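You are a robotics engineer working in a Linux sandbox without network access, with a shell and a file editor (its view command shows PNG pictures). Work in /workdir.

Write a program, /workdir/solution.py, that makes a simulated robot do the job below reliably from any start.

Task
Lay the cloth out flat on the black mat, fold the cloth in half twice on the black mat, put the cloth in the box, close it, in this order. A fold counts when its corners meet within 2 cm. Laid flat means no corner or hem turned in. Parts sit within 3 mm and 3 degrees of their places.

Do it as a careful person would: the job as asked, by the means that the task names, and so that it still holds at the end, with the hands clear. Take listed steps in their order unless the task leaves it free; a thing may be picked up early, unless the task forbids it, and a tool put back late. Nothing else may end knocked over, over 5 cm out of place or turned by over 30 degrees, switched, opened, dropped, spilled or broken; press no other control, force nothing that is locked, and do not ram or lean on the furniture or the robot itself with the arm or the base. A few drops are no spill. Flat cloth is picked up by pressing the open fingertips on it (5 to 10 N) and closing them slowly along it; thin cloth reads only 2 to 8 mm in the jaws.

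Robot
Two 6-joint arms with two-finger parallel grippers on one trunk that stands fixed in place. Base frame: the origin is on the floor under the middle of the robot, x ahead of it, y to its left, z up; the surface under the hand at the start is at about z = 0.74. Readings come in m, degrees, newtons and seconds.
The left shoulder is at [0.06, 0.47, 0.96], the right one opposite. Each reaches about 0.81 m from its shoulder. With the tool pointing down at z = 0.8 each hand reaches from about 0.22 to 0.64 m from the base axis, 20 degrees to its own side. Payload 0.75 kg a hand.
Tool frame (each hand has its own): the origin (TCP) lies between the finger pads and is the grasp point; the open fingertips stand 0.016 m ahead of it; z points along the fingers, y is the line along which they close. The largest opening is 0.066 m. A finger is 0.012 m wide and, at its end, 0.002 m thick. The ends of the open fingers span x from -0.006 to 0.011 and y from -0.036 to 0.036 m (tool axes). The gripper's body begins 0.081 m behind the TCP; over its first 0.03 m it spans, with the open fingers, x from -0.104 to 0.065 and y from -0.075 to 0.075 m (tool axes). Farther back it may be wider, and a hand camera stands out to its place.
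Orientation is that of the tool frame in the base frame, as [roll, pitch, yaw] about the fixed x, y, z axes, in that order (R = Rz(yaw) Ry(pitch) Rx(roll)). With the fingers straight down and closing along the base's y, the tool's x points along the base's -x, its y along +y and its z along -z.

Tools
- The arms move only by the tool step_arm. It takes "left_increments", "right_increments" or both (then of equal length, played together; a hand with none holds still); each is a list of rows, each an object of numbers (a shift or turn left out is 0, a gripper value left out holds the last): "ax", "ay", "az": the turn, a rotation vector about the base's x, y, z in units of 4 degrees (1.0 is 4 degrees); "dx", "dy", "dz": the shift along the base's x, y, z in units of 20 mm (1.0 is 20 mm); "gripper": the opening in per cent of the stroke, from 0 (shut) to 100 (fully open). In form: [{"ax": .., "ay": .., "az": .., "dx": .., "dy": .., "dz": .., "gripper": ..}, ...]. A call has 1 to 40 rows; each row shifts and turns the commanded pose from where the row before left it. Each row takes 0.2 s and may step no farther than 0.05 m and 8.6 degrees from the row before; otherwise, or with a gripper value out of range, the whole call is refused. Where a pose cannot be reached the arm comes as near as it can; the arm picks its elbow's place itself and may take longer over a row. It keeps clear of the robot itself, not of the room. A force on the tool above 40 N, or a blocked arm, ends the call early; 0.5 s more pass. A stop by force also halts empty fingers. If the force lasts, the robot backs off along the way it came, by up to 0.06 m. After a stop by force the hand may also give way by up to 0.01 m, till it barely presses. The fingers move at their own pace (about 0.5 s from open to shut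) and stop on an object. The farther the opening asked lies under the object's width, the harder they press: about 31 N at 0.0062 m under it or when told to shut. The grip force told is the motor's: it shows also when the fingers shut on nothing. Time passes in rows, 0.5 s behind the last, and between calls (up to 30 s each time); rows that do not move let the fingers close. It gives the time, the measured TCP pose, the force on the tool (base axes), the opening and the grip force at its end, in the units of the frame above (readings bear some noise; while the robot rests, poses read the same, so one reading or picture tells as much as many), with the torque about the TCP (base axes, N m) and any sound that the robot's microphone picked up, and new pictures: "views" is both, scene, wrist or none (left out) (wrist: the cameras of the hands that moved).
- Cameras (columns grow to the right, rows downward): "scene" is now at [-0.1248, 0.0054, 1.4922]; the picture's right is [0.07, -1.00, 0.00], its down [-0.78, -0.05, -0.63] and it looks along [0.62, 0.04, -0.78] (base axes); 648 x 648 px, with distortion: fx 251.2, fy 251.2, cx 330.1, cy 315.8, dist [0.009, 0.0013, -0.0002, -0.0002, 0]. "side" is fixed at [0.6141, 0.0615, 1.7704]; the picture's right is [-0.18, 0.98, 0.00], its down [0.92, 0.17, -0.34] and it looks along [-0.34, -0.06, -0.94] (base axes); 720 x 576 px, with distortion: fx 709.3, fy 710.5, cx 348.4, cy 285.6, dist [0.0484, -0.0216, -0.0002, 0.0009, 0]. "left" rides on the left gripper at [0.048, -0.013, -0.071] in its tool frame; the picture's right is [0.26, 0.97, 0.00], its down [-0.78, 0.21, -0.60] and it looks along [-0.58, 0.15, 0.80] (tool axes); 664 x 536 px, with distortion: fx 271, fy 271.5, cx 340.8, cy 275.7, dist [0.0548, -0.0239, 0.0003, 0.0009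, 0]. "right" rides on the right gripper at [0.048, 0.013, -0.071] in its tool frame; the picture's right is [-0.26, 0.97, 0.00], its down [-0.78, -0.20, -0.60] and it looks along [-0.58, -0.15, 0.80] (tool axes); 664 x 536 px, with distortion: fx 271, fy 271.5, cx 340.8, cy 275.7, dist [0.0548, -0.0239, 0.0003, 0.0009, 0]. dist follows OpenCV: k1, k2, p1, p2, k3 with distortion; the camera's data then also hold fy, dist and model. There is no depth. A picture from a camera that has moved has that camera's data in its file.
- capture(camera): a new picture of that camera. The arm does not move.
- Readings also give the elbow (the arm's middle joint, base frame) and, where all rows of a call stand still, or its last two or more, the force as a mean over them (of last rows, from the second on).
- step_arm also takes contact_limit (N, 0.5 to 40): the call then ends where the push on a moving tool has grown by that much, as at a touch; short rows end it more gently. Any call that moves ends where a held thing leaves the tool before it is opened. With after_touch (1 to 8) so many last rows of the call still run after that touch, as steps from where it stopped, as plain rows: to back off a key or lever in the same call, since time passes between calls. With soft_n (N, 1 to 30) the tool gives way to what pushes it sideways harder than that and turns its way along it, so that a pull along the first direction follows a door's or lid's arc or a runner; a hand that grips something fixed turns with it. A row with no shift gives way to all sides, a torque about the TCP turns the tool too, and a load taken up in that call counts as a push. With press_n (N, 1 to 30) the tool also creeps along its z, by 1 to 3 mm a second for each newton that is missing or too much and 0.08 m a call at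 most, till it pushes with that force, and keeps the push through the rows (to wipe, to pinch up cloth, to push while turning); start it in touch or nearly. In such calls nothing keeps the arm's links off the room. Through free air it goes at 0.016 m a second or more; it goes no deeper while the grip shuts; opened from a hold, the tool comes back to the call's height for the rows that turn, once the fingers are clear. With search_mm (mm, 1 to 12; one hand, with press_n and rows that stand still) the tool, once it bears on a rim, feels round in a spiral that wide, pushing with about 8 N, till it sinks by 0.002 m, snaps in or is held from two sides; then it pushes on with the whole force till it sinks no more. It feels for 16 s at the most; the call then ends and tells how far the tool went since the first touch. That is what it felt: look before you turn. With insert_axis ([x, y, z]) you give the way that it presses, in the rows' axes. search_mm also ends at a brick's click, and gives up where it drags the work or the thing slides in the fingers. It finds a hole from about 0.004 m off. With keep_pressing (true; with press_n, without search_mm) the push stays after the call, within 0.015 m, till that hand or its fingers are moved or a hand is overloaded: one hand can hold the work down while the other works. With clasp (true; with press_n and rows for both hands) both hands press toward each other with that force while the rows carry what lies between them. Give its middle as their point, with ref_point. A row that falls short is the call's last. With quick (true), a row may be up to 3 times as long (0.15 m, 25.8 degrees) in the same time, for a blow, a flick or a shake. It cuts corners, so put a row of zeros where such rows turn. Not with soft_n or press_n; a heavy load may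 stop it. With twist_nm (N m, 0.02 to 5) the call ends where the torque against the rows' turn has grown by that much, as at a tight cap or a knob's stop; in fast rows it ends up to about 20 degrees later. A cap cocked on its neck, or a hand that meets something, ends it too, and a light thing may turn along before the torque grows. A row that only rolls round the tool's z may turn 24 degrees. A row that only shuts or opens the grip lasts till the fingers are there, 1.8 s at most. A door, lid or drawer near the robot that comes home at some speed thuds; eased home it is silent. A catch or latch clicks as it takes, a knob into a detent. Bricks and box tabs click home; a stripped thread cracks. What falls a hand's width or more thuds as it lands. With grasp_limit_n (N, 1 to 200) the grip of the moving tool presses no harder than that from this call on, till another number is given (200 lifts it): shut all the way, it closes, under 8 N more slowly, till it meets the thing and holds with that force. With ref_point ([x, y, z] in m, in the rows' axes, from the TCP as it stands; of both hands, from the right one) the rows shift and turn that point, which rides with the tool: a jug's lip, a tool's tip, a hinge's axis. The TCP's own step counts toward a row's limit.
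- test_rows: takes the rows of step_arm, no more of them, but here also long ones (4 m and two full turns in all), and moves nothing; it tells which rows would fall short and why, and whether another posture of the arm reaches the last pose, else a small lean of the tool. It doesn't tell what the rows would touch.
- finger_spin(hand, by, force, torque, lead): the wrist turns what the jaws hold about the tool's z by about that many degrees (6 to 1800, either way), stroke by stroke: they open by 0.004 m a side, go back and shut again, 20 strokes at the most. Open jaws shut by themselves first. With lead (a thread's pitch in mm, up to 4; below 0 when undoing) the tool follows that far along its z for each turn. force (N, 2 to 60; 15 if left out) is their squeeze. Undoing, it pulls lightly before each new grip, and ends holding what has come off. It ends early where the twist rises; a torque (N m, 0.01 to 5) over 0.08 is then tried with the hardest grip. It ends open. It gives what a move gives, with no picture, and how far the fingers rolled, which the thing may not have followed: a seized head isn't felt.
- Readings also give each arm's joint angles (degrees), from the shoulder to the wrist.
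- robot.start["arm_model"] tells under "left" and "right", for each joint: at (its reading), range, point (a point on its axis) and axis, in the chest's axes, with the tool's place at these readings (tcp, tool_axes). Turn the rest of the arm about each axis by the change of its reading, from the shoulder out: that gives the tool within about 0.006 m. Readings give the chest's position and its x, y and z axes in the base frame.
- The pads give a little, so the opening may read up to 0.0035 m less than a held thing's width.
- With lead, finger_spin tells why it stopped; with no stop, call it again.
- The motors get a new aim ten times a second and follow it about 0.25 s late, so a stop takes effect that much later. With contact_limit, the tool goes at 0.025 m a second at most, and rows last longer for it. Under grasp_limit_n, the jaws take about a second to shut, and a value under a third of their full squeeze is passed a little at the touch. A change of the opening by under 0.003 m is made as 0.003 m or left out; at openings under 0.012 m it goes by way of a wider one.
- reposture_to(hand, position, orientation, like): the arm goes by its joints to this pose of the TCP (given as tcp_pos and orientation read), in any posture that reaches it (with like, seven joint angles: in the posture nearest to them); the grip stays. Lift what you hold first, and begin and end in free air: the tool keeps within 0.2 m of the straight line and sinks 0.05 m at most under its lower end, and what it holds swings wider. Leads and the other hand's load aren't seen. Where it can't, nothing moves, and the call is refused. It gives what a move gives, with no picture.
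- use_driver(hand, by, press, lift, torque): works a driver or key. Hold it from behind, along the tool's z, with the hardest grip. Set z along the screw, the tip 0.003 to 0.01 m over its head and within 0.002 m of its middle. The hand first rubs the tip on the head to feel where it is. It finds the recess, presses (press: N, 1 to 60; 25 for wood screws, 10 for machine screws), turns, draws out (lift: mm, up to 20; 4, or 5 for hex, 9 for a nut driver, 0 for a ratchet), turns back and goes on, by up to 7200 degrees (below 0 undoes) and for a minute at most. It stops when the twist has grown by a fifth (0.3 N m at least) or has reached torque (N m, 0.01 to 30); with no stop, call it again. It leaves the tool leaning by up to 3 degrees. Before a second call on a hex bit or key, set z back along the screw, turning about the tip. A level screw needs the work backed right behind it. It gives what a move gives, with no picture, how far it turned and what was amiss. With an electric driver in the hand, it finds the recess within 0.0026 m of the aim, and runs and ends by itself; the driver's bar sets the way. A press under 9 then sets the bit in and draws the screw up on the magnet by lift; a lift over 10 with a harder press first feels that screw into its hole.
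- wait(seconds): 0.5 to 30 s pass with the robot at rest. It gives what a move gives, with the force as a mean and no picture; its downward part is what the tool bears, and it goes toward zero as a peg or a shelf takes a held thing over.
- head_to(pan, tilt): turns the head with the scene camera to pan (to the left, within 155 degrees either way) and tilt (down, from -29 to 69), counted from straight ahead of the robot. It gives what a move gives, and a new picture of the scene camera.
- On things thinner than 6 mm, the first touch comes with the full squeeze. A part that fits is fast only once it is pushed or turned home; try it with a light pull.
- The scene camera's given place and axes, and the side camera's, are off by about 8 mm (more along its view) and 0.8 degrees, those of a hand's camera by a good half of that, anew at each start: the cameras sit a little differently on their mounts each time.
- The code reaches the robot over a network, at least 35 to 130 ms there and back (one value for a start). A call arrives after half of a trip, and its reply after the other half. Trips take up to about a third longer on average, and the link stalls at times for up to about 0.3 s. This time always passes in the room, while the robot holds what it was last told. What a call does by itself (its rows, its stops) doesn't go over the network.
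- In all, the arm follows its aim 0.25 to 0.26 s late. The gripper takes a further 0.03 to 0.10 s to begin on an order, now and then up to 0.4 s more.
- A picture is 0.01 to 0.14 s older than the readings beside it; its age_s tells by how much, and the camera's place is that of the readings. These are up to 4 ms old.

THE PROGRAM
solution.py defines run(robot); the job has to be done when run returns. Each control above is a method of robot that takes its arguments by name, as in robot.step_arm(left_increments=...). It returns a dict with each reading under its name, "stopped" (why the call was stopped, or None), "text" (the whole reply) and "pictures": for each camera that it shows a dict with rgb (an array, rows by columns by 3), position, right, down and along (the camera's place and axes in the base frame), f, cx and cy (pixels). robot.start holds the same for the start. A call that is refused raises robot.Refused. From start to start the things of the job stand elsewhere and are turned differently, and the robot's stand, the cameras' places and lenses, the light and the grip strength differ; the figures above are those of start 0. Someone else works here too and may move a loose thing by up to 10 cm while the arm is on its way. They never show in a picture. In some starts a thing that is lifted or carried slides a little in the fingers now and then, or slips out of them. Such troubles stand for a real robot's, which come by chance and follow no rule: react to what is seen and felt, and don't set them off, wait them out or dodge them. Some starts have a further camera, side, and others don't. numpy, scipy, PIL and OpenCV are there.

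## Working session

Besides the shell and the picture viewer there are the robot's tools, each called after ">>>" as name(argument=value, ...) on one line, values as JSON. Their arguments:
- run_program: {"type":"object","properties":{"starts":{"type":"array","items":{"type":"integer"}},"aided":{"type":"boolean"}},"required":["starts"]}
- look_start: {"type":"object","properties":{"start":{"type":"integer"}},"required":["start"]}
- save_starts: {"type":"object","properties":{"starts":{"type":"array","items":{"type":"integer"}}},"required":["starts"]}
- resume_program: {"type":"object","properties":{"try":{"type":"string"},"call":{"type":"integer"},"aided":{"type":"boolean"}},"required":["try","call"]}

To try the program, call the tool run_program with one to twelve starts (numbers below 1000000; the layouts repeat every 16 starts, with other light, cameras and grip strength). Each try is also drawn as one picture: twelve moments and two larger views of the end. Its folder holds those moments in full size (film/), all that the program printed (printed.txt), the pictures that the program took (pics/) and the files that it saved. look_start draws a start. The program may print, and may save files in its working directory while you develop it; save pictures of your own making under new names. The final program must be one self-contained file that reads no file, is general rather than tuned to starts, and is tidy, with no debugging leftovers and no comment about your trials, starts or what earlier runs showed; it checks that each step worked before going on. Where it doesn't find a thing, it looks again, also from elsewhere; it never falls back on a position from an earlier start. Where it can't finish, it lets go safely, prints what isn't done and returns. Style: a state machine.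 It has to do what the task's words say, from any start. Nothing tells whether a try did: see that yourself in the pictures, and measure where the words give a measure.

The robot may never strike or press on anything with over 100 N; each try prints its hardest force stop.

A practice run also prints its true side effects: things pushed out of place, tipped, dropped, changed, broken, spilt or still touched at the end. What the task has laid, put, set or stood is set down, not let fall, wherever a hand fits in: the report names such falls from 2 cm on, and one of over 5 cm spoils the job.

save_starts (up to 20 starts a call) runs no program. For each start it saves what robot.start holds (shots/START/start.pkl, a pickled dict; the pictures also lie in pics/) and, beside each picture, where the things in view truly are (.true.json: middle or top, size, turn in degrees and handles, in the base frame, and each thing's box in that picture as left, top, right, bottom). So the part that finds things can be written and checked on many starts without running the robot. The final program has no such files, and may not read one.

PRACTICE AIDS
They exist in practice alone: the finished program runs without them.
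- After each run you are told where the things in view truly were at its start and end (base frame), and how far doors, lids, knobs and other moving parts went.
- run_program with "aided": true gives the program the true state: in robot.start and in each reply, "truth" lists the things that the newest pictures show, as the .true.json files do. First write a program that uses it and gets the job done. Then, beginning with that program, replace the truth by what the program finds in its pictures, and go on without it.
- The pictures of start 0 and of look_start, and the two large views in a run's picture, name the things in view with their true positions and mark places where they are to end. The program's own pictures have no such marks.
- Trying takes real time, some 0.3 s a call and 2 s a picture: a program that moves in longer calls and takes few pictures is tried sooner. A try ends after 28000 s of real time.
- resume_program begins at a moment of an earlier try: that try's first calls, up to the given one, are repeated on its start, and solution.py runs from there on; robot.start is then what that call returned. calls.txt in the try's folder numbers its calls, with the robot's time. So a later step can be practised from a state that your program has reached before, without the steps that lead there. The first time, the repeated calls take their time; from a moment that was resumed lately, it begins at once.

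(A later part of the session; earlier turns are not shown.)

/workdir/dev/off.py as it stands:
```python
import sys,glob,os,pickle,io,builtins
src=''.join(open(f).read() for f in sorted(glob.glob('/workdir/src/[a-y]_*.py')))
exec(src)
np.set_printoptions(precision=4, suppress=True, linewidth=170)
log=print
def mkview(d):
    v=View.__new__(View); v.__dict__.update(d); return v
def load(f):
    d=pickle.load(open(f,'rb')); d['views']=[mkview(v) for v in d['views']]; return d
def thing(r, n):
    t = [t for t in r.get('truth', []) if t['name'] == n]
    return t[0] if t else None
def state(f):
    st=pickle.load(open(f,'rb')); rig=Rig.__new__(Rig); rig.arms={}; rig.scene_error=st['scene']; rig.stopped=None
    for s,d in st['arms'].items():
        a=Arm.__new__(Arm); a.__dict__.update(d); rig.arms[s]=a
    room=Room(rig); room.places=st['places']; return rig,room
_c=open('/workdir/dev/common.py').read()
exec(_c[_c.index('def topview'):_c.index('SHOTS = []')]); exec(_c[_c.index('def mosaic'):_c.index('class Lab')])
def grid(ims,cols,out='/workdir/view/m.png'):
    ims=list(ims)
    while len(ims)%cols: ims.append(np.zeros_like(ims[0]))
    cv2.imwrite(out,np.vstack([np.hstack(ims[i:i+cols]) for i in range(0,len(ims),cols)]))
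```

View /workdir/view/m.png

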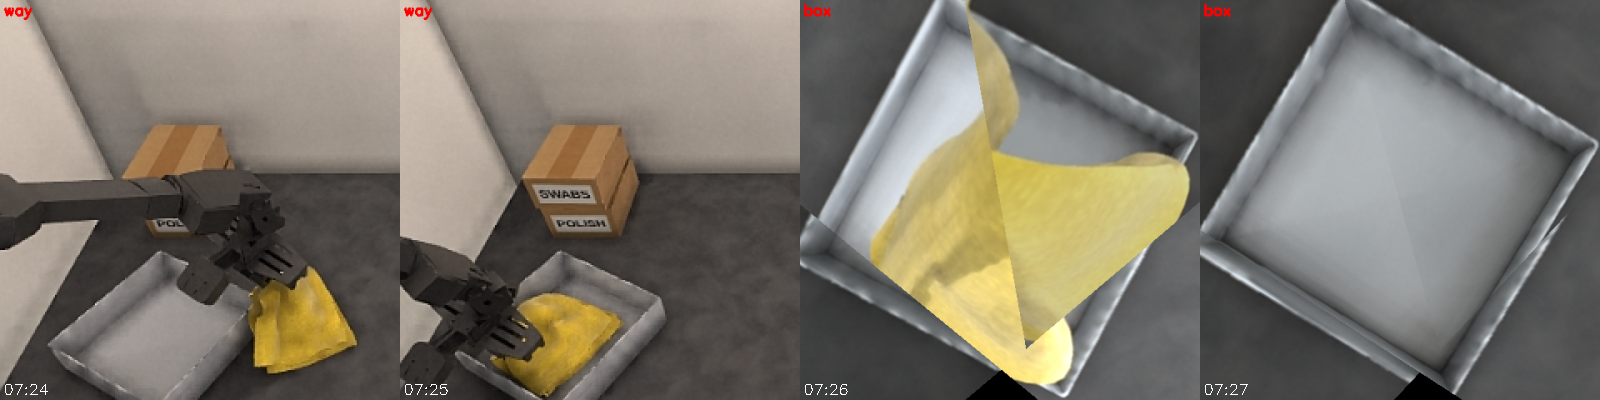

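```bash
cd /workdir; cat dev/stowd.py; python3 dev/stowd.py 093 095 096; sed -n 1,152p src/d_room.py
```

```text
import sys,re,glob,json,numpy as np
def corners(l): return np.array(json.loads(l[l.index('[['):]))
R=[]
for d in sorted(sum([glob.glob('runs/%s_*'%n) for n in sys.argv[1:]],[])):
    L=open(d+'/log.txt').read().split('\n')
    for i,l in enumerate(L):
        if l.startswith('== fold_twice'):
            j=next((k for k in range(i+1,len(L)) if L[k].startswith(('== spread','== fold','== return','== check_strip'))),len(L))
            looks=[corners(x) for x in L[i::-1] if x.startswith('TRUTH look')]
            c0,flat=looks[:2]
            if np.ptp(flat[:,0])<0.25: continue
            left=np.argsort(-c0[:,1])[:2]; right=np.argsort(-c0[:,1])[2:]
            l_,r_=left[np.argsort(-flat[left,0])],right[np.argsort(-flat[right,0])]
            o=[r_[1],r_[0],l_[0],l_[1]]   # bottom to top
            ways=[corners(x)[o] for x in L[i:j] if x.startswith('TRUTH way')]
            if len(ways)<2: continue
            look=[corners(x)[o] for x in L[i:j] if x.startswith('TRUTH look')][0]
            box=[corners(x)[o] for x in L[i:j] if x.startswith('TRUTH box')][0]
            out=[]; row=[]
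            for c,h in ((look,45),(ways[0],-92),(box,-65)):
                u=np.array([np.cos(np.radians(h)),np.sin(np.radians(h))]); e=1000*(c[:,:2]-c[:,:2].mean(0))@np.c_[u,[-u[1],u[0]]]
                out.append(' '.join('%3.0f'%x for x in e[:,0])+' /'+' '.join('%3.0f'%x for x in e[:,1])); row+=[*e[:,0],*e[:,1]]
            print(d[5:8],'%3s'%d.split('start')[1],' | '.join(out),[x.split()[-1] for x in L[i:j] if 'TAKEN' in x or 'MAT' in x], box[:,:2].mean(0).round(3))
            R.append(row)
R=np.array(R); np.set_printoptions(precision=0,suppress=True,linewidth=200)
print(np.median(R,0).reshape(3,8)); print(np.median(R[:,8:16]-R[:,:8],0),np.median(R[:,16:]-R[:,8:16],0))
093  80  -4   1   5  -2 /  2  -1   2  -2 |  -1   2   3  -4 /  6  -0  -3  -2 |  -8   2   6   1 /  4  -5  -3   5 ['0.0043'] [0.424 0.305]
093  81  -3   1   5  -3 /  8  -5  -3  -1 |   2   6   1  -9 / 13  -3  -9   0 |  27  17 -13 -31 / 33   5 -22 -17 ['0.0022'] [0.4   0.291]
093  84   1  -4   6  -3 /  9  -8  -1   0 |   6  -1   1  -5 / 10  -6  -3  -1 |  11  -3   0  -8 / 20  -7  -7  -6 ['0.0033'] [0.407 0.334]
093  85  -8  -3   6   5 /  5  -7  -0   3 |  -2  -2   4  -0 /  8  -6  -4   2 |  -1   1   2  -3 / 15  -4  -7  -4 ['0.0037'] [0.454 0.325]
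093  86  -3   4   8  -9 /  2  -2   5  -5 |   5   7   5 -16 /  6   2  -2  -7 |   2   6   1  -9 /  9   2  -3  -8 ['0.0036'] [0.462 0.319]
093  87   0  -1   2  -1 /  6  -4  -3   1 |   1   1   1  -3 /  5  -4  -8   8 |   2   2   2  -7 / 14  -7  -9   3 ['0.0027'] [0.442 0.312]
093  88  -5   1   5  -2 / -0  -3   3  -0 |  -3   1   4  -2 /  4  -3  -2   1 |  -6   6   6  -7 /  9  -4  -1  -3 ['0.0043'] [0.478 0.332]
093  89  -4   1   4  -1 /  5  -0  -5  -0 |   2   4   1  -6 /  5  -2  -5   3 |   3   6   1 -10 /  9  -0  -8  -1 ['0.0039'] [0.436 0.32 ]
093  91   1   1   2  -4 / 10  -5  -4  -1 |  -4   1   3   0 / 13  -6  -6  -1 |  -1   2   3  -4 / 10  -4  -5  -1 ['0.0032'] [0.458 0.309]
095 101  -0  -0  -0   1 /  5  -2  -5   1 |   2   1  -2  -1 /  1  -4  -7  10 |   5   1  -2  -4 /  5  -2  -8   4 ['0.0056'] [0.423 0.317]
095 102  -3   1   5  -3 /  1  -4   2   1 |   7   4  -2  -8 / -0  -1  -3   4 |  14  -1  -5  -8 /  9  -6  -6   3 ['0.0', '0.0'] [0.395 0.285]
095  93 -11   8  -1   3 /  4   2  -6   1 |  -9   8  -6   7 /  5  -5  -3   3 | -12   6  -2   8 /  8  -0  -5  -2 ['0.01'] [0.441 0.304]
095  96  -1   3   5  -7 /  4  -4   1  -1 |   5   5   5 -15 /  3  -4  -7   9 |  10  11   7 -29 / 10  -3 -12   5 ['0.0019'] [0.438 0.3  ]
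095  98  -2   0   1   1 /  6  -4  -4   1 |   6   3  -1  -8 /  7  -4 -11   8 |  10   8  -5 -12 /  9  -0 -14   5 ['0.0023'] [0.418 0.283]
095  99   2   2   3  -8 /  4  -1  -3   0 |  10   3  -1 -12 /  7   2  -7  -2 |   6   2   3 -10 / 17   4 -10 -11 ['0.0031'] [0.453 0.314]
096 106  -2   2   8  -8 / -1  -6  -1   8 |   1   3   4  -7 / -1  -5  -4  11 |   4   4   6 -14 /  5  -0  -4  -1 ['0', '0.0', '0.0027'] [0.45  0.315]
096 107  -2   4   4  -6 /  5  -1  -2  -2 |   2   6   2  -9 /  6  -0  -5  -1 |   6   7  -5  -8 / -7   7  12 -12 ['6', '0.0032'] [0.373 0.382]
096 109   3   6  -5  -3 /  8   1  -7  -2 |  11  10 -10 -11 /  0  -3  -3   5 |   6   7  -4  -9 /  8   4 -10  -2 ['6', '0.0034'] [0.427 0.312]
096 111   3   1  -3  -1 /  5   1  -5  -1 |   9   4  -7  -5 /  7   1  -6  -1 |  -2   3   0  -2 / 13   2  -9  -7 ['0', '0.0026'] [0.451 0.308]
096 112 -15   5   2   7 /  3   2  -8   3 |  -3  14  -8  -3 /  8  -2  -9   2 |  11  10 -10 -12 / 11   5 -13  -3 ['6', '0.0033'] [0.432 0.312]
096 115   2   6   1  -8 /  8  -2  -0  -5 |   4   5  -0  -8 /  9  -2  -4  -4 |   1   6   2  -9 / 15   1  -5 -11 ['6', '0.0031'] [0.442 0.299]
[[-2.  1.  4. -3.  5. -2. -3. -0.]
 [ 2.  4.  1. -6.  6. -3. -5.  2.]
 [ 4.  6.  1. -8.  9. -0. -7. -2.]]
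[ 5.  2. -3. -5.  1.  0. -3.  1.] [ 2.  1.  0. -3.  6.  2. -2. -5.]

# ---------------------------------------------------------------- room for the hands

def hand_outline():
    """Points on the gripper's rail, motor, camera and wrist, in the tool frame."""
    parts = (((-0.030, 0.028), np.linspace(-0.076, 0.076, 9), (-0.066, -0.105)),
             (np.linspace(-0.108, -0.03, 5), (-0.026, 0.026), (-0.092, -0.14)),
             ((0.035, 0.064), (-0.026, 0.0, 0.026), (-0.060,)),
             ((-0.035, 0.035), (-0.035, 0.035), (-0.16, -0.22)))
    return np.array([(x, y, z) for xs, ys, zs in parts for x in xs for y in ys for z in zs])


class Room:
    """What stands round the cloth, and hand poses that keep clear of it."""
    HAND = hand_outline()
    STORE = (0.64, 0.33)      # cartons stand beyond this x and y
    FIXTURES = (((-0.33, 0.0, 0.0), (0.5, 2.0), 0.835),      # the robot's own stand
                ((1.32, 0.0, 0.0), (0.5, 2.0), 2.0),         # the wall behind the table
                ((0.5, 1.10, 0.0), (2.0, 0.5), 2.0),         # the wall at its left
                ((0.85, 0.55, 0.0), (0.21, 0.22), 0.89))     # what is stored in their corner

    def __init__(self, rig):
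        self.rig = rig
        self.places = {}
        self.gap = 0.034          # kept between the arms

    def obstacles(self, without=()):
        """Blocks (place, half sizes, top), without "box", "lid" or the box's "inside"."""
        solids = list(self.FIXTURES)
        if "box" in self.places and "inside" in without:
            box = self.places["box"]
            solids += [(np.r_[box[:2] + direction(yaw) * (BOX_HALF + 0.006), yaw], (0.01, BOX_HALF), TABLE + BOX_HEIGHT) for yaw in box[2] + 90.0 * np.arange(4)]
        elif "box" in self.places and "box" not in without:
            solids.append((self.places["box"], (BOX_HALF, BOX_HALF), TABLE + BOX_HEIGHT))
        if "lid" in self.places and "lid" not in without:
            solids.append((self.places["lid"], (BOX_HALF, BOX_HALF), TABLE + LID_PLATE[1]))
            solids.append((self.places["lid"], (0.03, 0.009), TABLE + LID_HEIGHT))
        return solids

    def gaps(self, points, without=()):
        """Distance of each point from the nearest obstacle; below zero inside it."""
        gaps = []
        for place, half, top in self.obstacles(without):
            u = direction(place[2])
            d = points[:, :2] - np.asarray(place[:2])
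            out = np.c_[np.abs(d @ u) - half[0], np.abs(d @ across(u)) - half[1], points[:, 2] - top]
            gaps.append(np.linalg.norm(np.maximum(out, 0), axis=1) + np.minimum(out.max(1), 0))
        return np.min(gaps, axis=0)

    def floor_gaps(self, points, without=()):
        """The same for points (x, y) on the mat."""
        points = np.asarray(points, float).reshape(-1, 2)
        return self.gaps(np.c_[points, np.full(len(points), TABLE - 1.0)], without)

    def clearance(self, p, R, opening=0.0, without=()):
        body = p + self.HAND @ R.T
        fingers = p + np.vstack([finger_points(opening, 1), finger_points(opening, -1)]) @ R.T
        return min(self.gaps(np.vstack([body, fingers]), without).min(), body[:, 2].min() - TABLE)

    def grips(self, side, point, closing, opening, leeway=0, height=TABLE, without=()):
        """Ways to set both fingertips down round this point, the easiest first.

        They close along the heading `closing`, give or take `leeway` degrees.
        """
        arm, found = self.rig.arms[side], []
        ahead = self.natural(side, point, None)
        for off in range(-leeway, leeway + 1, 15):
            for flip in (0.0, 180.0):
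                line = ahead + wrap(closing + off + flip - ahead)
                for lean in range(-42, 43, 6):
                    tip = at_height(point, height + 0.007 * abs(math.sin(math.radians(lean))))
                    pose = with_tip(tip, hand_axes(line, lean))
                    if min(arm.margin(*raised(pose, rise)) for rise in (0.0, 0.06)) > 2.5 and self.clearance(*pose, opening, without) > 0.006:
                        found.append(Grip(side, pose, line, opening, abs(lean) + 0.6 * abs(off) + abs(line - ahead) / 15))
        return sorted(found, key=lambda grip: grip.cost)

    def together(self, lefts, rights, gap):
        """The easiest two of these grips that leave room for each other, or None."""
        if not (lefts and rights):
            return None
        lefts, rights = lefts[:40], rights[:40]
        spaces = self.rig.spaces([grip.pose for grip in lefts], [grip.pose for grip in rights])
        costs = np.where(spaces > gap, np.hypot.outer([grip.cost for grip in lefts], [grip.cost for grip in rights]), np.inf)
        a, b = np.unravel_index(costs.argmin(), costs.shape)
        return [lefts[a], rights[b]] if np.isfinite(costs[a, b]) else None

    def strain(self, poses, rolls, without=()):
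        """By how many degrees and millimetres these poses come too near to each limit."""
        arms, broken = self.rig.arms, []
        for side, pose in poses.items():
            broken += arms[side].strain(*pose, rolls[side]) + [1000 * (0.009 - self.clearance(*pose, without=without))]
        left, right = ([poses.get(side, (arms[side].p, arms[side].R))] for side in SIDES)
        return np.maximum(broken + [1000 * (self.gap - self.rig.spaces(left, right)[0, 0])], 0.0)

    def bend(self, wanted, last, without=()):
        """Poses with the fingertips where they are wanted, turned no more than reach and room demand."""
        def poses(x):
            return {side: with_tip(tip_of(wanted[side]), turn(w) @ last[side][1]) for side, w in zip(wanted, x.reshape(-1, 3))}

        def errors(x):
            trial = poses(x)
            turns = [turn_vector(trial[side][1] @ wanted[side][1].T) for side in wanted]
            return np.r_[np.ravel(turns), 0.7 * x, 20.0 * self.strain(trial, rolls, without)]

        rolls = {side: self.rig.arms[side].joints_for(*last[side])[5] for side in wanted}
        x = np.ravel([turn_vector(wanted[side][1] @ last[side][1].T) for side in wanted])
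        if np.abs(x).max() > 15.0 or self.strain(wanted, rolls, without).any():
            x = least_squares(errors, np.zeros(len(x)), x_scale=10.0, ftol=1e-3, max_nfev=25).x
        if self.strain(poses(x), rolls, without).max() > 3.0:
            raise Trouble("the hands have no room or reach")
        return poses(x)

    def above(self, poses):
        """Free poses a hand's width over these."""
        return self.bend({side: raised(pose, 0.105) for side, pose in poses.items()}, poses)

    def natural(self, side, point, closing):
        """Of the two headings along a closing line, the one that turns the wrist less."""
        ahead = heading(np.asarray(point)[:2] - self.rig.arms[side].shoulder[:2]) + 90.0
        return ahead if closing is None else ahead + wrap(closing - ahead, 180.0)


def lean_of(pose):
    return math.degrees(math.acos(min(1.0, -pose[1][2, 2])))


def raised(pose, height):
    return pose[0] + UP * height, pose[1]


def moved(pose, shift):
    return pose[0] + at_height(shift, 0.0), pose[1]


def tip_of(pose):
    return pose[0] + pose[1] @ [0.002, 0.0, TIP]


def with_tip(tip, R):
    return tip - R @ [0.002, 0.0, TIP], R


class Grip:
    """Where and how one hand sets its open fingers down."""

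    def __init__(self, side, pose, closing, opening, cost):
        self.side, self.pose, self.closing, self.opening, self.cost = side, pose, closing, opening, cost

    def varied(self, roll, shift):
        """The same grip shifted, and rolled so that one fingertip is a little lower than the other."""
        R = turn(unit(np.cross(self.pose[1][:, 1], UP)) * roll) @ self.pose[1]
        return Grip(self.side, moved(with_tip(tip_of(self.pose), R), shift), self.closing, self.opening, self.cost)
```

```bash
cd /workdir; cat src/g_box.py; grep -h "WAY_IN =" old/*/h_fold.py; grep -h "BOX_ASIDE =" old/*/i_job.py; sed -n 1,40p src/a_head.py
```

```text
# ---------------------------------------------------------------- box and lid

def taken_along(pose, place, goal, rise=0.0):
    """The pose of a hand once it has taken a thing from one place (x, y, yaw) to another."""
    Z = rot_z(goal[2] - place[2])
    return at_height(goal, rise) + Z @ (pose[0] - at_height(place, 0.0)), Z @ pose[1]


class Mover:
    """Slides the box by a wall and carries the lid by its handle."""
    HANDLE = (0.013, 0.022)       # openings of the jaws on the lid's handle
    WALL = (0.0012, 0.009)        # and on the wall of the box

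    def __init__(self, rig, room, eyes):
        self.rig, self.room, self.eyes = rig, room, eyes

    def jaws(self, side, opening):
        self.rig.play({side: [(self.rig.arms[side].goal, opening, 0.0)] * 4}, contact=True)

    def holds(self, side, openings):
        return openings[0] < self.rig.arms[side].opening < openings[1]

    def plan(self, grips, place, goals, rise, strict=0.0, fits=lambda way: True):
        """The easiest grip, and the goal, with which the thing can be taken all the way; `strict` weighs the first goal's yaw."""
        options = [(grip.cost + abs(goal[2] - place[2]) / 12 + 500 * norm(goal[:2] - goals[0][:2]) + strict * abs(goal[2] - goals[0][2]), grip, goal)
                   for grip in grips for goal in goals]
        for _, grip, goal in sorted(options, key=lambda option: option[0]):
            arm = self.rig.arms[grip.side]
            places = [place + (goal - place) * t for t in np.linspace(0, 1, 13)]
            way = [taken_along(grip.pose, place, there, rise) for there in places]
            joints = np.array([arm.joints_for(*pose) for pose in way])
            if min(arm.margin(*pose) for pose in way) > 1.5 and np.abs(np.diff(joints, axis=0)).max() < 90.0 and fits(places):
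                return grip, goal
        raise Trouble("no grip takes it all the way")

    def grasp(self, grip, openings):
        """Shuts the jaws on what lies under the grip; False, with the hand clear again, if it is not there."""
        rig, side = self.rig, grip.side
        rig.swing(self.room.above({side: grip.pose}), grip.opening, rest=0)
        rig.go({side: raised(grip.pose, 0.035)})
        if rig.settle({side: grip.pose}, step=0.008, tries=2) and norm(rig.arms[side].p - grip.pose[0]) < 0.006:
            self.jaws(side, max(0.0, openings[0] - 0.005))
            log('  GRASP', side, rig.arms[side].opening, (rig.arms[side].p - grip.pose[0]) * 1000)  #dev
            if self.holds(side, openings):
                return True
        self.release(side, grip.opening)
        return False

    def release(self, side, opening):
        self.jaws(side, opening)
        pose = self.rig.arms[side].p, self.rig.arms[side].R
        self.rig.follow({side: [raised(pose, 0.03), self.room.above({side: pose})[side]]}, step=0.02, rest=0)

    def slide_box(self, place, leeway, short=0.0):
        """One go at sliding the box to this place, give or take `leeway` degrees, or up to `short` nearer to the arm.

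        Returns where it was grasped, or None.
        """
        box, spot = self.eyes.find("box", "left"), place[:2]
        twist = wrap(place[2] - box[2], 90.0)
        twist -= np.clip(twist, -leeway, leeway)
        grips = []
        for outward in (direction(box[2] + 90.0 * k) for k in range(4)):
            for grip in self.room.grips("left", box[:2] + outward * (BOX_HALF - 0.0025), heading(outward), 0.035,
                                        height=TABLE + BOX_HEIGHT - 0.02, without=("box",)):
                along = outward @ unit(spot - box[:2])
                grip.cost += min(1.0, norm(spot - box[:2]) / 0.06) * (100 * (1.0 - abs(along)) + 15 * (along < 0))
                grips.append(grip)
        nearer = unit(self.rig.arms["left"].shoulder[:2] - spot) * short
        grip, goal = self.plan(grips, box, [np.r_[spot + nearer * t, box[2] + twist * share] for t in (0.0, 1.0) for share in (1.0, 0.5, 0.0)], 0.0, 2.0)
        if not self.grasp(grip, self.WALL):
            return None
        end = taken_along(grip.pose, box, goal)
        self.rig.follow({"left": [raised(grip.pose, 0.003), raised(end, 0.003), end]}, step=0.015, contact=True)
        self.release("left", 0.03)
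        self.room.places["box"] = goal
        return box

    def take_lid(self, side, goals, foot=TABLE, rise=0.0):
        """Grasps the handle; returns the lid's place, the grip and the goal it suits, or None."""
        lid = self.eyes.find("lid", side, foot)
        height = foot + LID_PLATE[1] + 0.005 + (max(0.0, self.eyes.excess["lid"]) if foot > TABLE else 0.0)
        grips = self.room.grips(side, lid, lid[2] + 90.0, 0.05, height=height, without=("lid",))
        if not grips and foot == TABLE:
            return self.draw_lid(side, lid)
        goals = [np.r_[goal[:2], lid[2] + wrap(goal[2] - lid[2]) + extra] for goal in goals for extra in (-360.0, 0.0, 360.0)]

        def fits(way):
            gaps = [self.room.floor_gaps(square(there, BOX_HALF), ("lid", "box") if rise else ("lid",)).min() for there in way]
            return min(gaps) > min(0.006, gaps[0], gaps[-1]) - 0.002

        grip, goal = self.plan(grips, lid, goals, rise, fits=fits)
        return (lid, grip, goal) if self.grasp(grip, self.HANDLE) else None

    def draw_lid(self, side, lid):
        """Draws a lid that lies too far off for a level grip nearer, with the jaws loosely round its handle."""
        rig = self.rig
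        wanted = {side: with_tip(at_height(lid, TABLE + LID_PLATE[1] + 0.014), hand_axes(self.room.natural(side, lid, lid[2] + 90.0)))}
        pose = self.room.bend(wanted, wanted, without=("lid",))[side]
        shift = unit(rig.arms[side].shoulder[:2] - lid[:2]) * 0.08
        rig.swing(self.room.above({side: pose}), 0.05, rest=0)
        if rig.follow({side: [raised(pose, 0.035), pose]}, step=0.01):
            self.jaws(side, 0.026)
            rig.go({side: moved(pose, shift)}, step=0.012, contact=True)
            self.room.places["lid"] = lid + np.r_[shift, 0.0]
        self.release(side, 0.05)

    def move_lid(self, side, goals, foot=TABLE):
        """One go at setting the lid down at one of these places on the mat."""
        rise = 0.016 if foot == TABLE else 0.028
        taken = self.take_lid(side, goals, foot, 0.0 if foot == TABLE else rise)
        if taken:
            lid, grip, goal = taken
            way = [taken_along(grip.pose, lid, lid + (goal - lid) * t, rise) for t in np.linspace(0, 1, 5)]
            end = taken_along(grip.pose, lid, goal, TABLE - foot)
            if self.rig.follow({side: way + [raised(end, 0.016)]}, step=0.02):
                self.rig.go({side: raised(end, 0.002)}, step=0.004, contact=True)
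                self.room.places["lid"] = goal
            elif self.holds(side, self.HANDLE):
                raise Trouble("the lid has met something")
            self.release(side, grip.opening)

    def close_box(self):
        """One go at setting the lid on the box."""
        rig, arm = self.rig, self.rig.arms["left"]
        box = self.eyes.find("box", "left")
        taken = self.take_lid("left", [box + [0.0, 0.0, 90.0 * k] for k in range(4)], rise=BOX_HEIGHT)
        if not taken:
            return
        lid, grip, goal = taken
        held = arm.p.copy(), arm.R.copy()
        way = [taken_along(held, lid, lid + (goal - lid) * t, BOX_HEIGHT + 0.018) for t in np.linspace(0, 1, 5)]
        seat = taken_along(held, lid, goal, SEAT)
        if rig.follow({"left": way}, step=0.025) and rig.settle({"left": raised(seat, 0.016)}, within=0.0007, tries=4):
            log('  OVER', (arm.p - seat[0]) * 1000, turn_vector(arm.R @ seat[1].T), arm.opening)  #dev
            rig.go({"left": raised(seat, -0.003)}, step=0.003, contact=True)
            log('  SEAT', (arm.p - seat[0]) * 1000, turn_vector(arm.R @ seat[1].T), arm.force)  #dev
            if arm.p[2] > seat[0][2] + 0.002:
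                rig.take(rig.robot.step_arm(left_increments=[{}] * 4, press_n=6, search_mm=6))
                arm.rebase()
                log('  SEARCHED', (arm.p - seat[0]) * 1000, rig.reply['text'][-300:])  #dev
        elif self.holds("left", self.HANDLE):
            raise Trouble("the lid has met something")
        self.release("left", grip.opening)
    WAY_IN = 115.0            # heading of the box's diagonal along which the cloth is drawn in
    WAY_IN = 115.0            # heading of the box's diagonal along which the cloth is drawn in
    LID_ASIDE, BOX_ASIDE = np.array([0.36, -0.47]), np.array([0.41, 0.39])
    LID_ASIDE, BOX_ASIDE = np.array([0.36, -0.47]), np.array([0.41, 0.39])
    LID_ASIDE, BOX_ASIDE = np.array([0.36, -0.47]), np.array([0.41, 0.39, Folder.WAY_IN - 45.0])
    LID_ASIDE, BOX_ASIDE = np.array([0.36, -0.47]), np.array([0.41, 0.39, Folder.WAY_IN - 45.0])
    LID_ASIDE, BOX_ASIDE = np.array([0.36, -0.47]), np.array([0.41, 0.39])
    LID_ASIDE, BOX_ASIDE = np.array([0.36, -0.47]), np.array([0.41, 0.39])
    LID_ASIDE, BOX_ASIDE = np.array([0.36, -0.47]), np.array([0.41, 0.39])
"""Spread a crumpled cloth, fold it twice, put it in its box and close the box."""
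import math

import cv2
import numpy as np
from scipy import ndimage
from scipy.optimize import least_squares
from scipy.spatial import ConvexHull
from scipy.spatial.transform import Rotation

SIDES = ("left", "right")
SIGN = {"left": 1.0, "right": -1.0}
OTHER = {"left": "right", "right": "left"}
NEAREST_HAND = {"box": "left", "lid": "right"}
UP = np.array([0.0, 0.0, 1.0])

TABLE = 0.740                 # height of the mat
TIP = 0.016                   # fingertips ahead of the TCP
STROKE = 0.066                # largest opening of the jaws
BOX_HALF, BOX_HEIGHT = 0.108, 0.060
LID_PLATE = (0.010, 0.014)    # lower and upper face of the lid's plate over its foot
LID_HEIGHT = 0.039            # top of its handle
SEAT = BOX_HEIGHT - LID_PLATE[0]      # the foot of the lid over the mat when the box is closed
CLOTH = 0.315                 # side of the cloth


class Trouble(Exception):
    """A step cannot be carried out."""


# ---------------------------------------------------------------- geometry

def rot_x(deg):
    c, s = math.cos(math.radians(deg)), math.sin(math.radians(deg))
    return np.array([[1, 0, 0], [0, c, -s], [0, s, c]])


def rot_y(deg):
    c, s = math.cos(math.radians(deg)), math.sin(math.radians(deg))
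    return np.array([[c, 0, s], [0, 1, 0], [-s, 0, c]])
```

```bash
cd /workdir; python3 dev/hems.py 095 096; python3 dev/arch.py back 095 096; cat dev/mock.py | head -80
```

```text
095 100 L-0.08 S26 first L  18  21 R  14  14 dx  -2   5 C8.9 H4 held L  18  20 R  16  14 dx  -8   5
095 100 L0.13 S28 first L  17  22 R  19  35 dx   0  -2 C9.5 H34 held L  19  43 R  19  36 dx -13  -8 hz  23  48  22  43 y  -8   9  -1   1 => 33
095 101 L0.57 S24 first L  16  21 R  18  30 dx  -2   0 C10.7 H32 held L  16  20 R  19  29 dx  -6   0
095 101 L0.37 S32 first L  18  20 R  20  23 dx   0   4 C9.0 H4 held L  22  23 R  20  16 dx  -1   4 hz  31  38  29  37 y -11  -7  -4  -8 => 9
095 102 L0.55 S2 first L  26  22 R  11  11 dx   6   3 C9.4 H31 held L  26  20 R  19  20 dx   4   1 hz  41  59  45  55 y  54  71  60  54 => 24
095 102 L0.50 S2 first L  13  15 R  21  21 dx   1   4 C11.5 H58 held L  13  10 R  23  26 dx   3   1 hz  27  20  24  49 y  -3  -6   1   9 => 39
095 102 L0.07 S17 first L  20  24 R  18  13 dx   5  -3 C10.2 H34 held L  20  24 R  16  13 dx   3  -5 hz  27  34  29  27 y  -3 -13  -7  -9
095 103 L0.02 S0.0 first L  -0   8 R  14  14 dx   4   3 C9.4 H0.0 held L  -0   5 R  14  12 dx   4   3
095 103 L0.01 S2 first L  14  17 R  12  15 dx   5  -2 C10.1 H36 held L  14  23 R  16  38 dx  -2 -12 hz  11  40  17  36 y   8  19 -22  -4 => 51
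095  93 L0.46 S24 first L  21  18 R  14  17 dx   6   6 C10.5 H54 held L  20  17 R  14  13 dx   6   6 hz  30  38  26  33 y -13  -6   1 -17 => 21
095  94 L0.62 S27 first L  17  21 R  18  19 dx  -2   5 C9.8 H38 held L  20  27 R  18  22 dx  -3   2 hz  29  40  23  31 y -24 -15   3  -5 => 27
095  94 L0.56 S27 first L  18  17 R  19  21 dx   0   4 C11.2 H32 held L  20  24 R  19  19 dx  -3   3 hz  21  34  25  28 y  -9  -4  -3  -5 => 14
095  94 L0.47 S24 first L  16  21 R  22  23 dx  -2   6 C12.9 H27 held L  17  22 R  22  20 dx  -8   6 hz  23  33  22  33 y -11 -10   5   2 => 32
095  95 L0.37 S27 first L  15  17 R  39  21 dx   1   0 C5.7 H0.0107 held L  14  15 R  39  21 dx   2   6 hz   1  29  28   1 y -127 -36   5 -93 => 178
095  96 L0.01 S22 first L  23  23 R  12  16 dx   4   1 C9.9 H35 held L  23  21 R  15  20 dx   3   0 hz  29  34  32  33 y  -1  -8   1  -3 => 11
095  96 L0.11 S22 first L  12  16 R  23  21 dx   7   8 C8.5 H43 held L  12  13 R  22  22 dx   6   6
095  97 L0.25 S22 first L  20  24 R  17  20 dx   2   6 C10.6 H42 held L  21  38 R  18  21 dx -16   3 hz  27  43  23  35 y -18  -2   0  -6 => 25
095  98 L0.42 S23 first L  17  18 R  13  13 dx   6   6 C10.1 H33 held L  17  17 R  15  17 dx   3   3 hz  22  31  26  29 y -11  -7 -14 -10 => 11
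095  98 L0.18 S26 first L  17  21 R  21  25 dx   7   3 C10.5 H36 held L  17  17 R  20  24 dx   8   1 hz  33  40  26  36 y -10 -11 -11  -5 => 13
095  99 L-0.01 S26 first L  18  21 R  43  29 dx   1  -4 C12.3 H2 held L  18  19 R  39  28 dx   0  -4
095  99 L-0.07 S18 first L  15  10 R  22  19 dx  -5   4 C9.3 H35 held L  22  21 R  22  16 dx  -5   4 hz  38  25  29  37 y -15  -8  -8 -10 => 13
096 104 L-0.01 S22 first L  24  24 R  17  22 dx   5   6 C15.1 H0.0 held L  24  23 R  17  22 dx   4   3
096 104 L-0.18 S22 first L  18  20 R  22  18 dx   4  -6 C10.3 H35 held L  18  21 R  30  18 dx   1  -1 hz  26  45  39  24 y -21 -20  -6  -3 => 28
096 105 L0.29 S23 first L  18  19 R  17  16 dx   4   3 C9.9 H61 held L  21  21 R  17  16 dx   4   1 hz  37  44  30  40 y   8  -7   8   9 => 20
096 105 L0.45 S22 first L  22  30 R  13  19 dx   1   3 C7.8 H35 held L  21  34 R  13  21 dx  -5   2 hz  27  43  23  28 y -12   4  -8  -7 => 23
096 106 L0.28 S24 first L  36  39 R  20  21 dx   8   2 C9.4 H38 held L  36  36 R  22  21 dx   3   2 hz  67  81  61  67 y  22  10  18   6 => 18
096 107 L-0.03 S2 first L  19  22 R  15  15 dx   5  -6 C9.1 H48 held L  19  21 R  14  15 dx   3  -6 hz  20  33  32  24 y  -8 -21  -7  -6 => 10
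096 108 L0.15 S27 first L  19  22 R  18  19 dx   4  -6 C9.1 H39 held L  25  38 R  35  31 dx  -4  -3 hz  28  44  35  29 y -13   2  -5  -4 => 23
096 109 L0.12 S21 first L  17  16 R  16  19 dx   3   3 C9.1 H4 held L  20  21 R  17  18 dx   0   3 hz  31  37  29  37 y -16 -10  -2  -7 => 14
096 110 L0.22 S35 first L  18  22 R  20  36 dx   0   0 C8.4 H35 held L  21  31 R  21  43 dx  -9 -10 hz  30  48  26  52 y -11   8   4  11 => 36
096 110 L0.08 S19 first L  26  21 R   9  15 dx  11   0 C10.1 H0.0 held L  26  22 R  10  16 dx  10   1
096 111 L0.01 S22 first L  18  19 R  18  21 dx   1   4 C5.1 H52 held L  20  23 R  19  18 dx  -1   3 hz  34  34  28  35 y -21 -13 -12 -11 => 13
096 112 L0.57 S18 first L  19  20 R  17  19 dx   1   4 C9.2 H36 held L  19  17 R  18  17 dx   1   5 hz  31  36  29  36 y  -9  -2   1  -7 => 23
096 112 L0.55 S27 first L  17  17 R  23  40 dx   4   0 C9.5 H0.0 held L  17  17 R  23  39 dx   4   0
096 113 L0.31 S25 first L  15  18 R  20  22 dx   2   7 C9.5 H4 held L  15  16 R  21  26 dx   2   0 hz  38  49  36  56 y   6   1  12  10 => 13
096 114 L0.14 S27 first L  20  26 R  20  22 dx   5   3 C9.6 H48 held L  20  33 R  20  34 dx  -2 -14 hz  26  49  27  43 y -11   2 -10   8 => 27
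096 114 L0.30 S24 first L  18  23 R  18  15 dx  -2   5 C10.5 H37 held L  18  23 R  18  13 dx  -4   5 hz  27  33  25  33 y -18 -12  -2  -9 => 15
096 115 L0.09 S21 first L  11  20 R  20  21 dx  -1  -7 C9.8 H44 held L  15  21 R  37  21 dx   0  -3 hz  29  28  52  28 y -20 -31   0  -7 => 43
096 115 L0.22 S23 first L  21  20 R  16  18 dx   8   1 C9.9 H42 held L  25  27 R  16  14 dx   7   2 hz  25  27  21  29 y   0  -9  -1   0 => 14
"""Kinematic smoke test of the state machine on the saved layouts."""
import sys,json,traceback
exec(open('/workdir/dev/off.py').read())
V=len(sys.argv)>2
log=(lambda *a: print(*a)) if V else (lambda *a: None)
def trace_call(*a): pass
def corner_report(*a): pass
class Any:
    def __getattr__(s,n): return lambda *a,**k: None
    def enter(s,job,state): SEQ.append(state); W.state=state; log('==',state)
JOB=Any()
class Fake:
    class Refused(Exception): pass
    def __init__(s,n):
        s.start=pickle.load(open('/workdir/shots/%d/start.pkl'%n,'rb')); s.arms={k:Arm(k,s.start) for k in SIDES}
        s.cmd={k:a.forward(a.aim) for k,a in s.arms.items()}; s.open={k:0.066 for k in SIDES}; s.t=0; s.grip={}; s.held={}
        t=json.load(open(sorted(glob.glob('/workdir/shots/%d/pics/*scene.true.json'%n))[0])); t=t if isinstance(t,list) else t['things']
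        s.places={k:np.r_[x['centre'][:2],x['yaw']] for x in t for k,nm in(('lid','box lid'),('box','cloth box')) if x['name']==nm}
        s.foot=TABLE; s.stage=0; s.pose={}
    def step_arm(s,**kw):
        r={'stopped':None,'text':''}
        for k in SIDES:
            rows=kw.get(k+'_increments',[]); assert len(rows)<=40; s.t+=0.1*len(rows)+0.3; a=s.arms[k]; g=None
            p,R=s.cmd[k]
            for row in rows:
                d=np.array([row.get(x,0) for x in('dx','dy','dz')])*0.02; w=np.array([row.get(x,0) for x in('ax','ay','az')])*4
                assert norm(d)<=0.05 and norm(w)<=8.6
                p,R=p+d,turn(w)@R; g=row.get('gripper',g)
            s.cmd[k]=p,R; q=a.inverse(p,R); q=q+a.sag(q)-(a.BAND+a.LOADED*np.abs(a.sag(q)))*JOBJ.rig.arms[k].slack
            if a.margin(p,R)<-1.5 and rows: print('   margin',k,W.state,a.margin(p,R))
            p,R=a.forward(q); tip=tip_of((p,R)); floor=TABLE+0.002+0.0012*(W.state=='fold_twice' and tip[0]>0.316)+0.003*(W.state=='check_packet' and abs(tip[0]-0.38)<0.076)
            if tip[2]<floor: p=p+UP*(floor-tip[2])
            if g is not None:
                g=g*STROKE/100
                if abs(g-0.026)<1e-6 and norm(tip[:2]-s.places['lid'][:2])<0.012: s.held[k]=('lid',s.places['lid'].copy(),p,R,s.foot)
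                elif g>0.02: s.held.pop(k,None); s.open[k]=g
                elif k not in s.held:
                    l,b=s.places['lid'],s.places['box']; s.open[k]=g
                    if norm(tip[:2]-l[:2])<0.012 and tip[2]<s.foot+0.04: s.held[k]=('lid',l.copy(),p,R,s.foot); s.open[k]=0.0175
                    elif abs(norm(tip[:2]-b[:2])-0.1055)<0.008 and 0.77<tip[2]<0.80: s.held[k]=('box',b.copy(),p,R,0); s.open[k]=0.0028
                    elif tip[2]<0.75 and g==0: s.held[k]=None; s.open[k]=0.003
            if s.held.get(k):
                kind,pl,p0,R0,f=s.held[k]; Z=R@R0.T; c=p+Z@(at_height(pl,p0[2])-p0); s.places[kind]=np.r_[c[:2],pl[2]+heading(Z[:,0])]
                if kind=='lid': s.foot=f+p[2]-p0[2]
            r[k+'_tcp_pos']=p; r[k+'_orientation']=Rotation.from_matrix(R).as_euler('xyz',degrees=True); r[k+'_opening']=s.open[k]; r[k+'_wrist_force']=[0,0,0]
        r['time']=s.t; return r
def rect(c,h,yaw):
    o=Outline.__new__(Outline); cells=np.indices(o.SHAPE).reshape(2,-1).T; d=(o.ORIGIN+cells*o.CELL-c)@rot_z(yaw)[:2,:2]
    o.mask=(np.abs(d)<h).all(1).reshape(o.SHAPE); o.area=o.mask.sum()*o.CELL**2; o.points=o.ORIGIN+np.argwhere(o.mask)*o.CELL; o.middle=o.points.mean(0); o.rim=o.trace_rim(); return o
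class FakeEyes(Eyes):
    def survey(s): s.room.places={k:v.copy() for k,v in W.places.items()}
    def glance(s): s.rig.park(opening=0.0); s.survey()
    def find(s,kind,side,foot=TABLE):
        s.rig.park([OTHER[side]]); n=0
        for d,r in ((0.33,40.0),(0.30,-30.0)):
            v=s.viewpoint(side,at_height(W.places[kind],foot+0.02),d,r)
            if v: s.rig.swing({side:v}); n+=1
        if n<2: print('   views',kind,side,n)
        s.excess[kind]=0.0 if kind=='box' or SEQ.count('check_closed')!=1 else 0.005; s.room.places[kind]=W.places[kind].copy(); return W.places[kind].copy()
    def lid_on_box(s): s.glance(); return W.foot>0.77
    def contents(s):
        b=W.places['box']; n=sum(s.viewpoint('left',at_height(b,TABLE+0.03),0.42,r) is not None for r in (40,-40))
        if n<2: print('   contents views',n)
        return (b[:2]+np.mgrid[-0.05:0.05:0.003,-0.05:0.05:0.003].reshape(2,-1).T)[:9999*JOBJ.stowed], 0.001*(SEQ.count('check_stowed')==1), rect(b[:2],[0.079,0.079],b[2])
    def cloth(s):
        s.glance(); y=rnd.normal(0,3)
        if W.state=='spread' and SEQ.count('spread')==3:
            o=rect([0.42,0],[0.1575,0.1575],y); c=o.corners()[n%4]; o.mask&=(np.linalg.norm(o.ORIGIN+np.indices(o.SHAPE).transpose(1,2,0)*o.CELL-c,axis=2)>0.02); o.rim=o.trace_rim(); return o
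        if W.state=='spread': return rect([0.42,0],[0.1,0.13],20) if SEQ.count('spread')<2 else rect([0.42,0],[0.1575,0.1575],y)
        if W.state=='check_strip': return rect([0.394,-0.043],[0.079,0.1575],y)
        return rect([0.38,0.0],[0.079,0.079],y)
for n in eval(sys.argv[1]):
    W=Fake(n); SEQ=[]; rnd=np.random.default_rng(n); home=W.places['box'].copy(); JOBJ=job=Job(W)
    job.eyes=job.mover.eyes=job.spreader.eyes=FakeEyes(job.rig,job.room)
    print('start',n)
    try: job.run()
    except Exception: traceback.print_exc()
    print('   t=%.0f'%W.t,'box off %.0f %.0f'%(1000*norm(W.places['box'][:2]-home[:2]),W.places['box'][2]-home[2]),{k:v for k,v in job.visits.items() if v>1})
```

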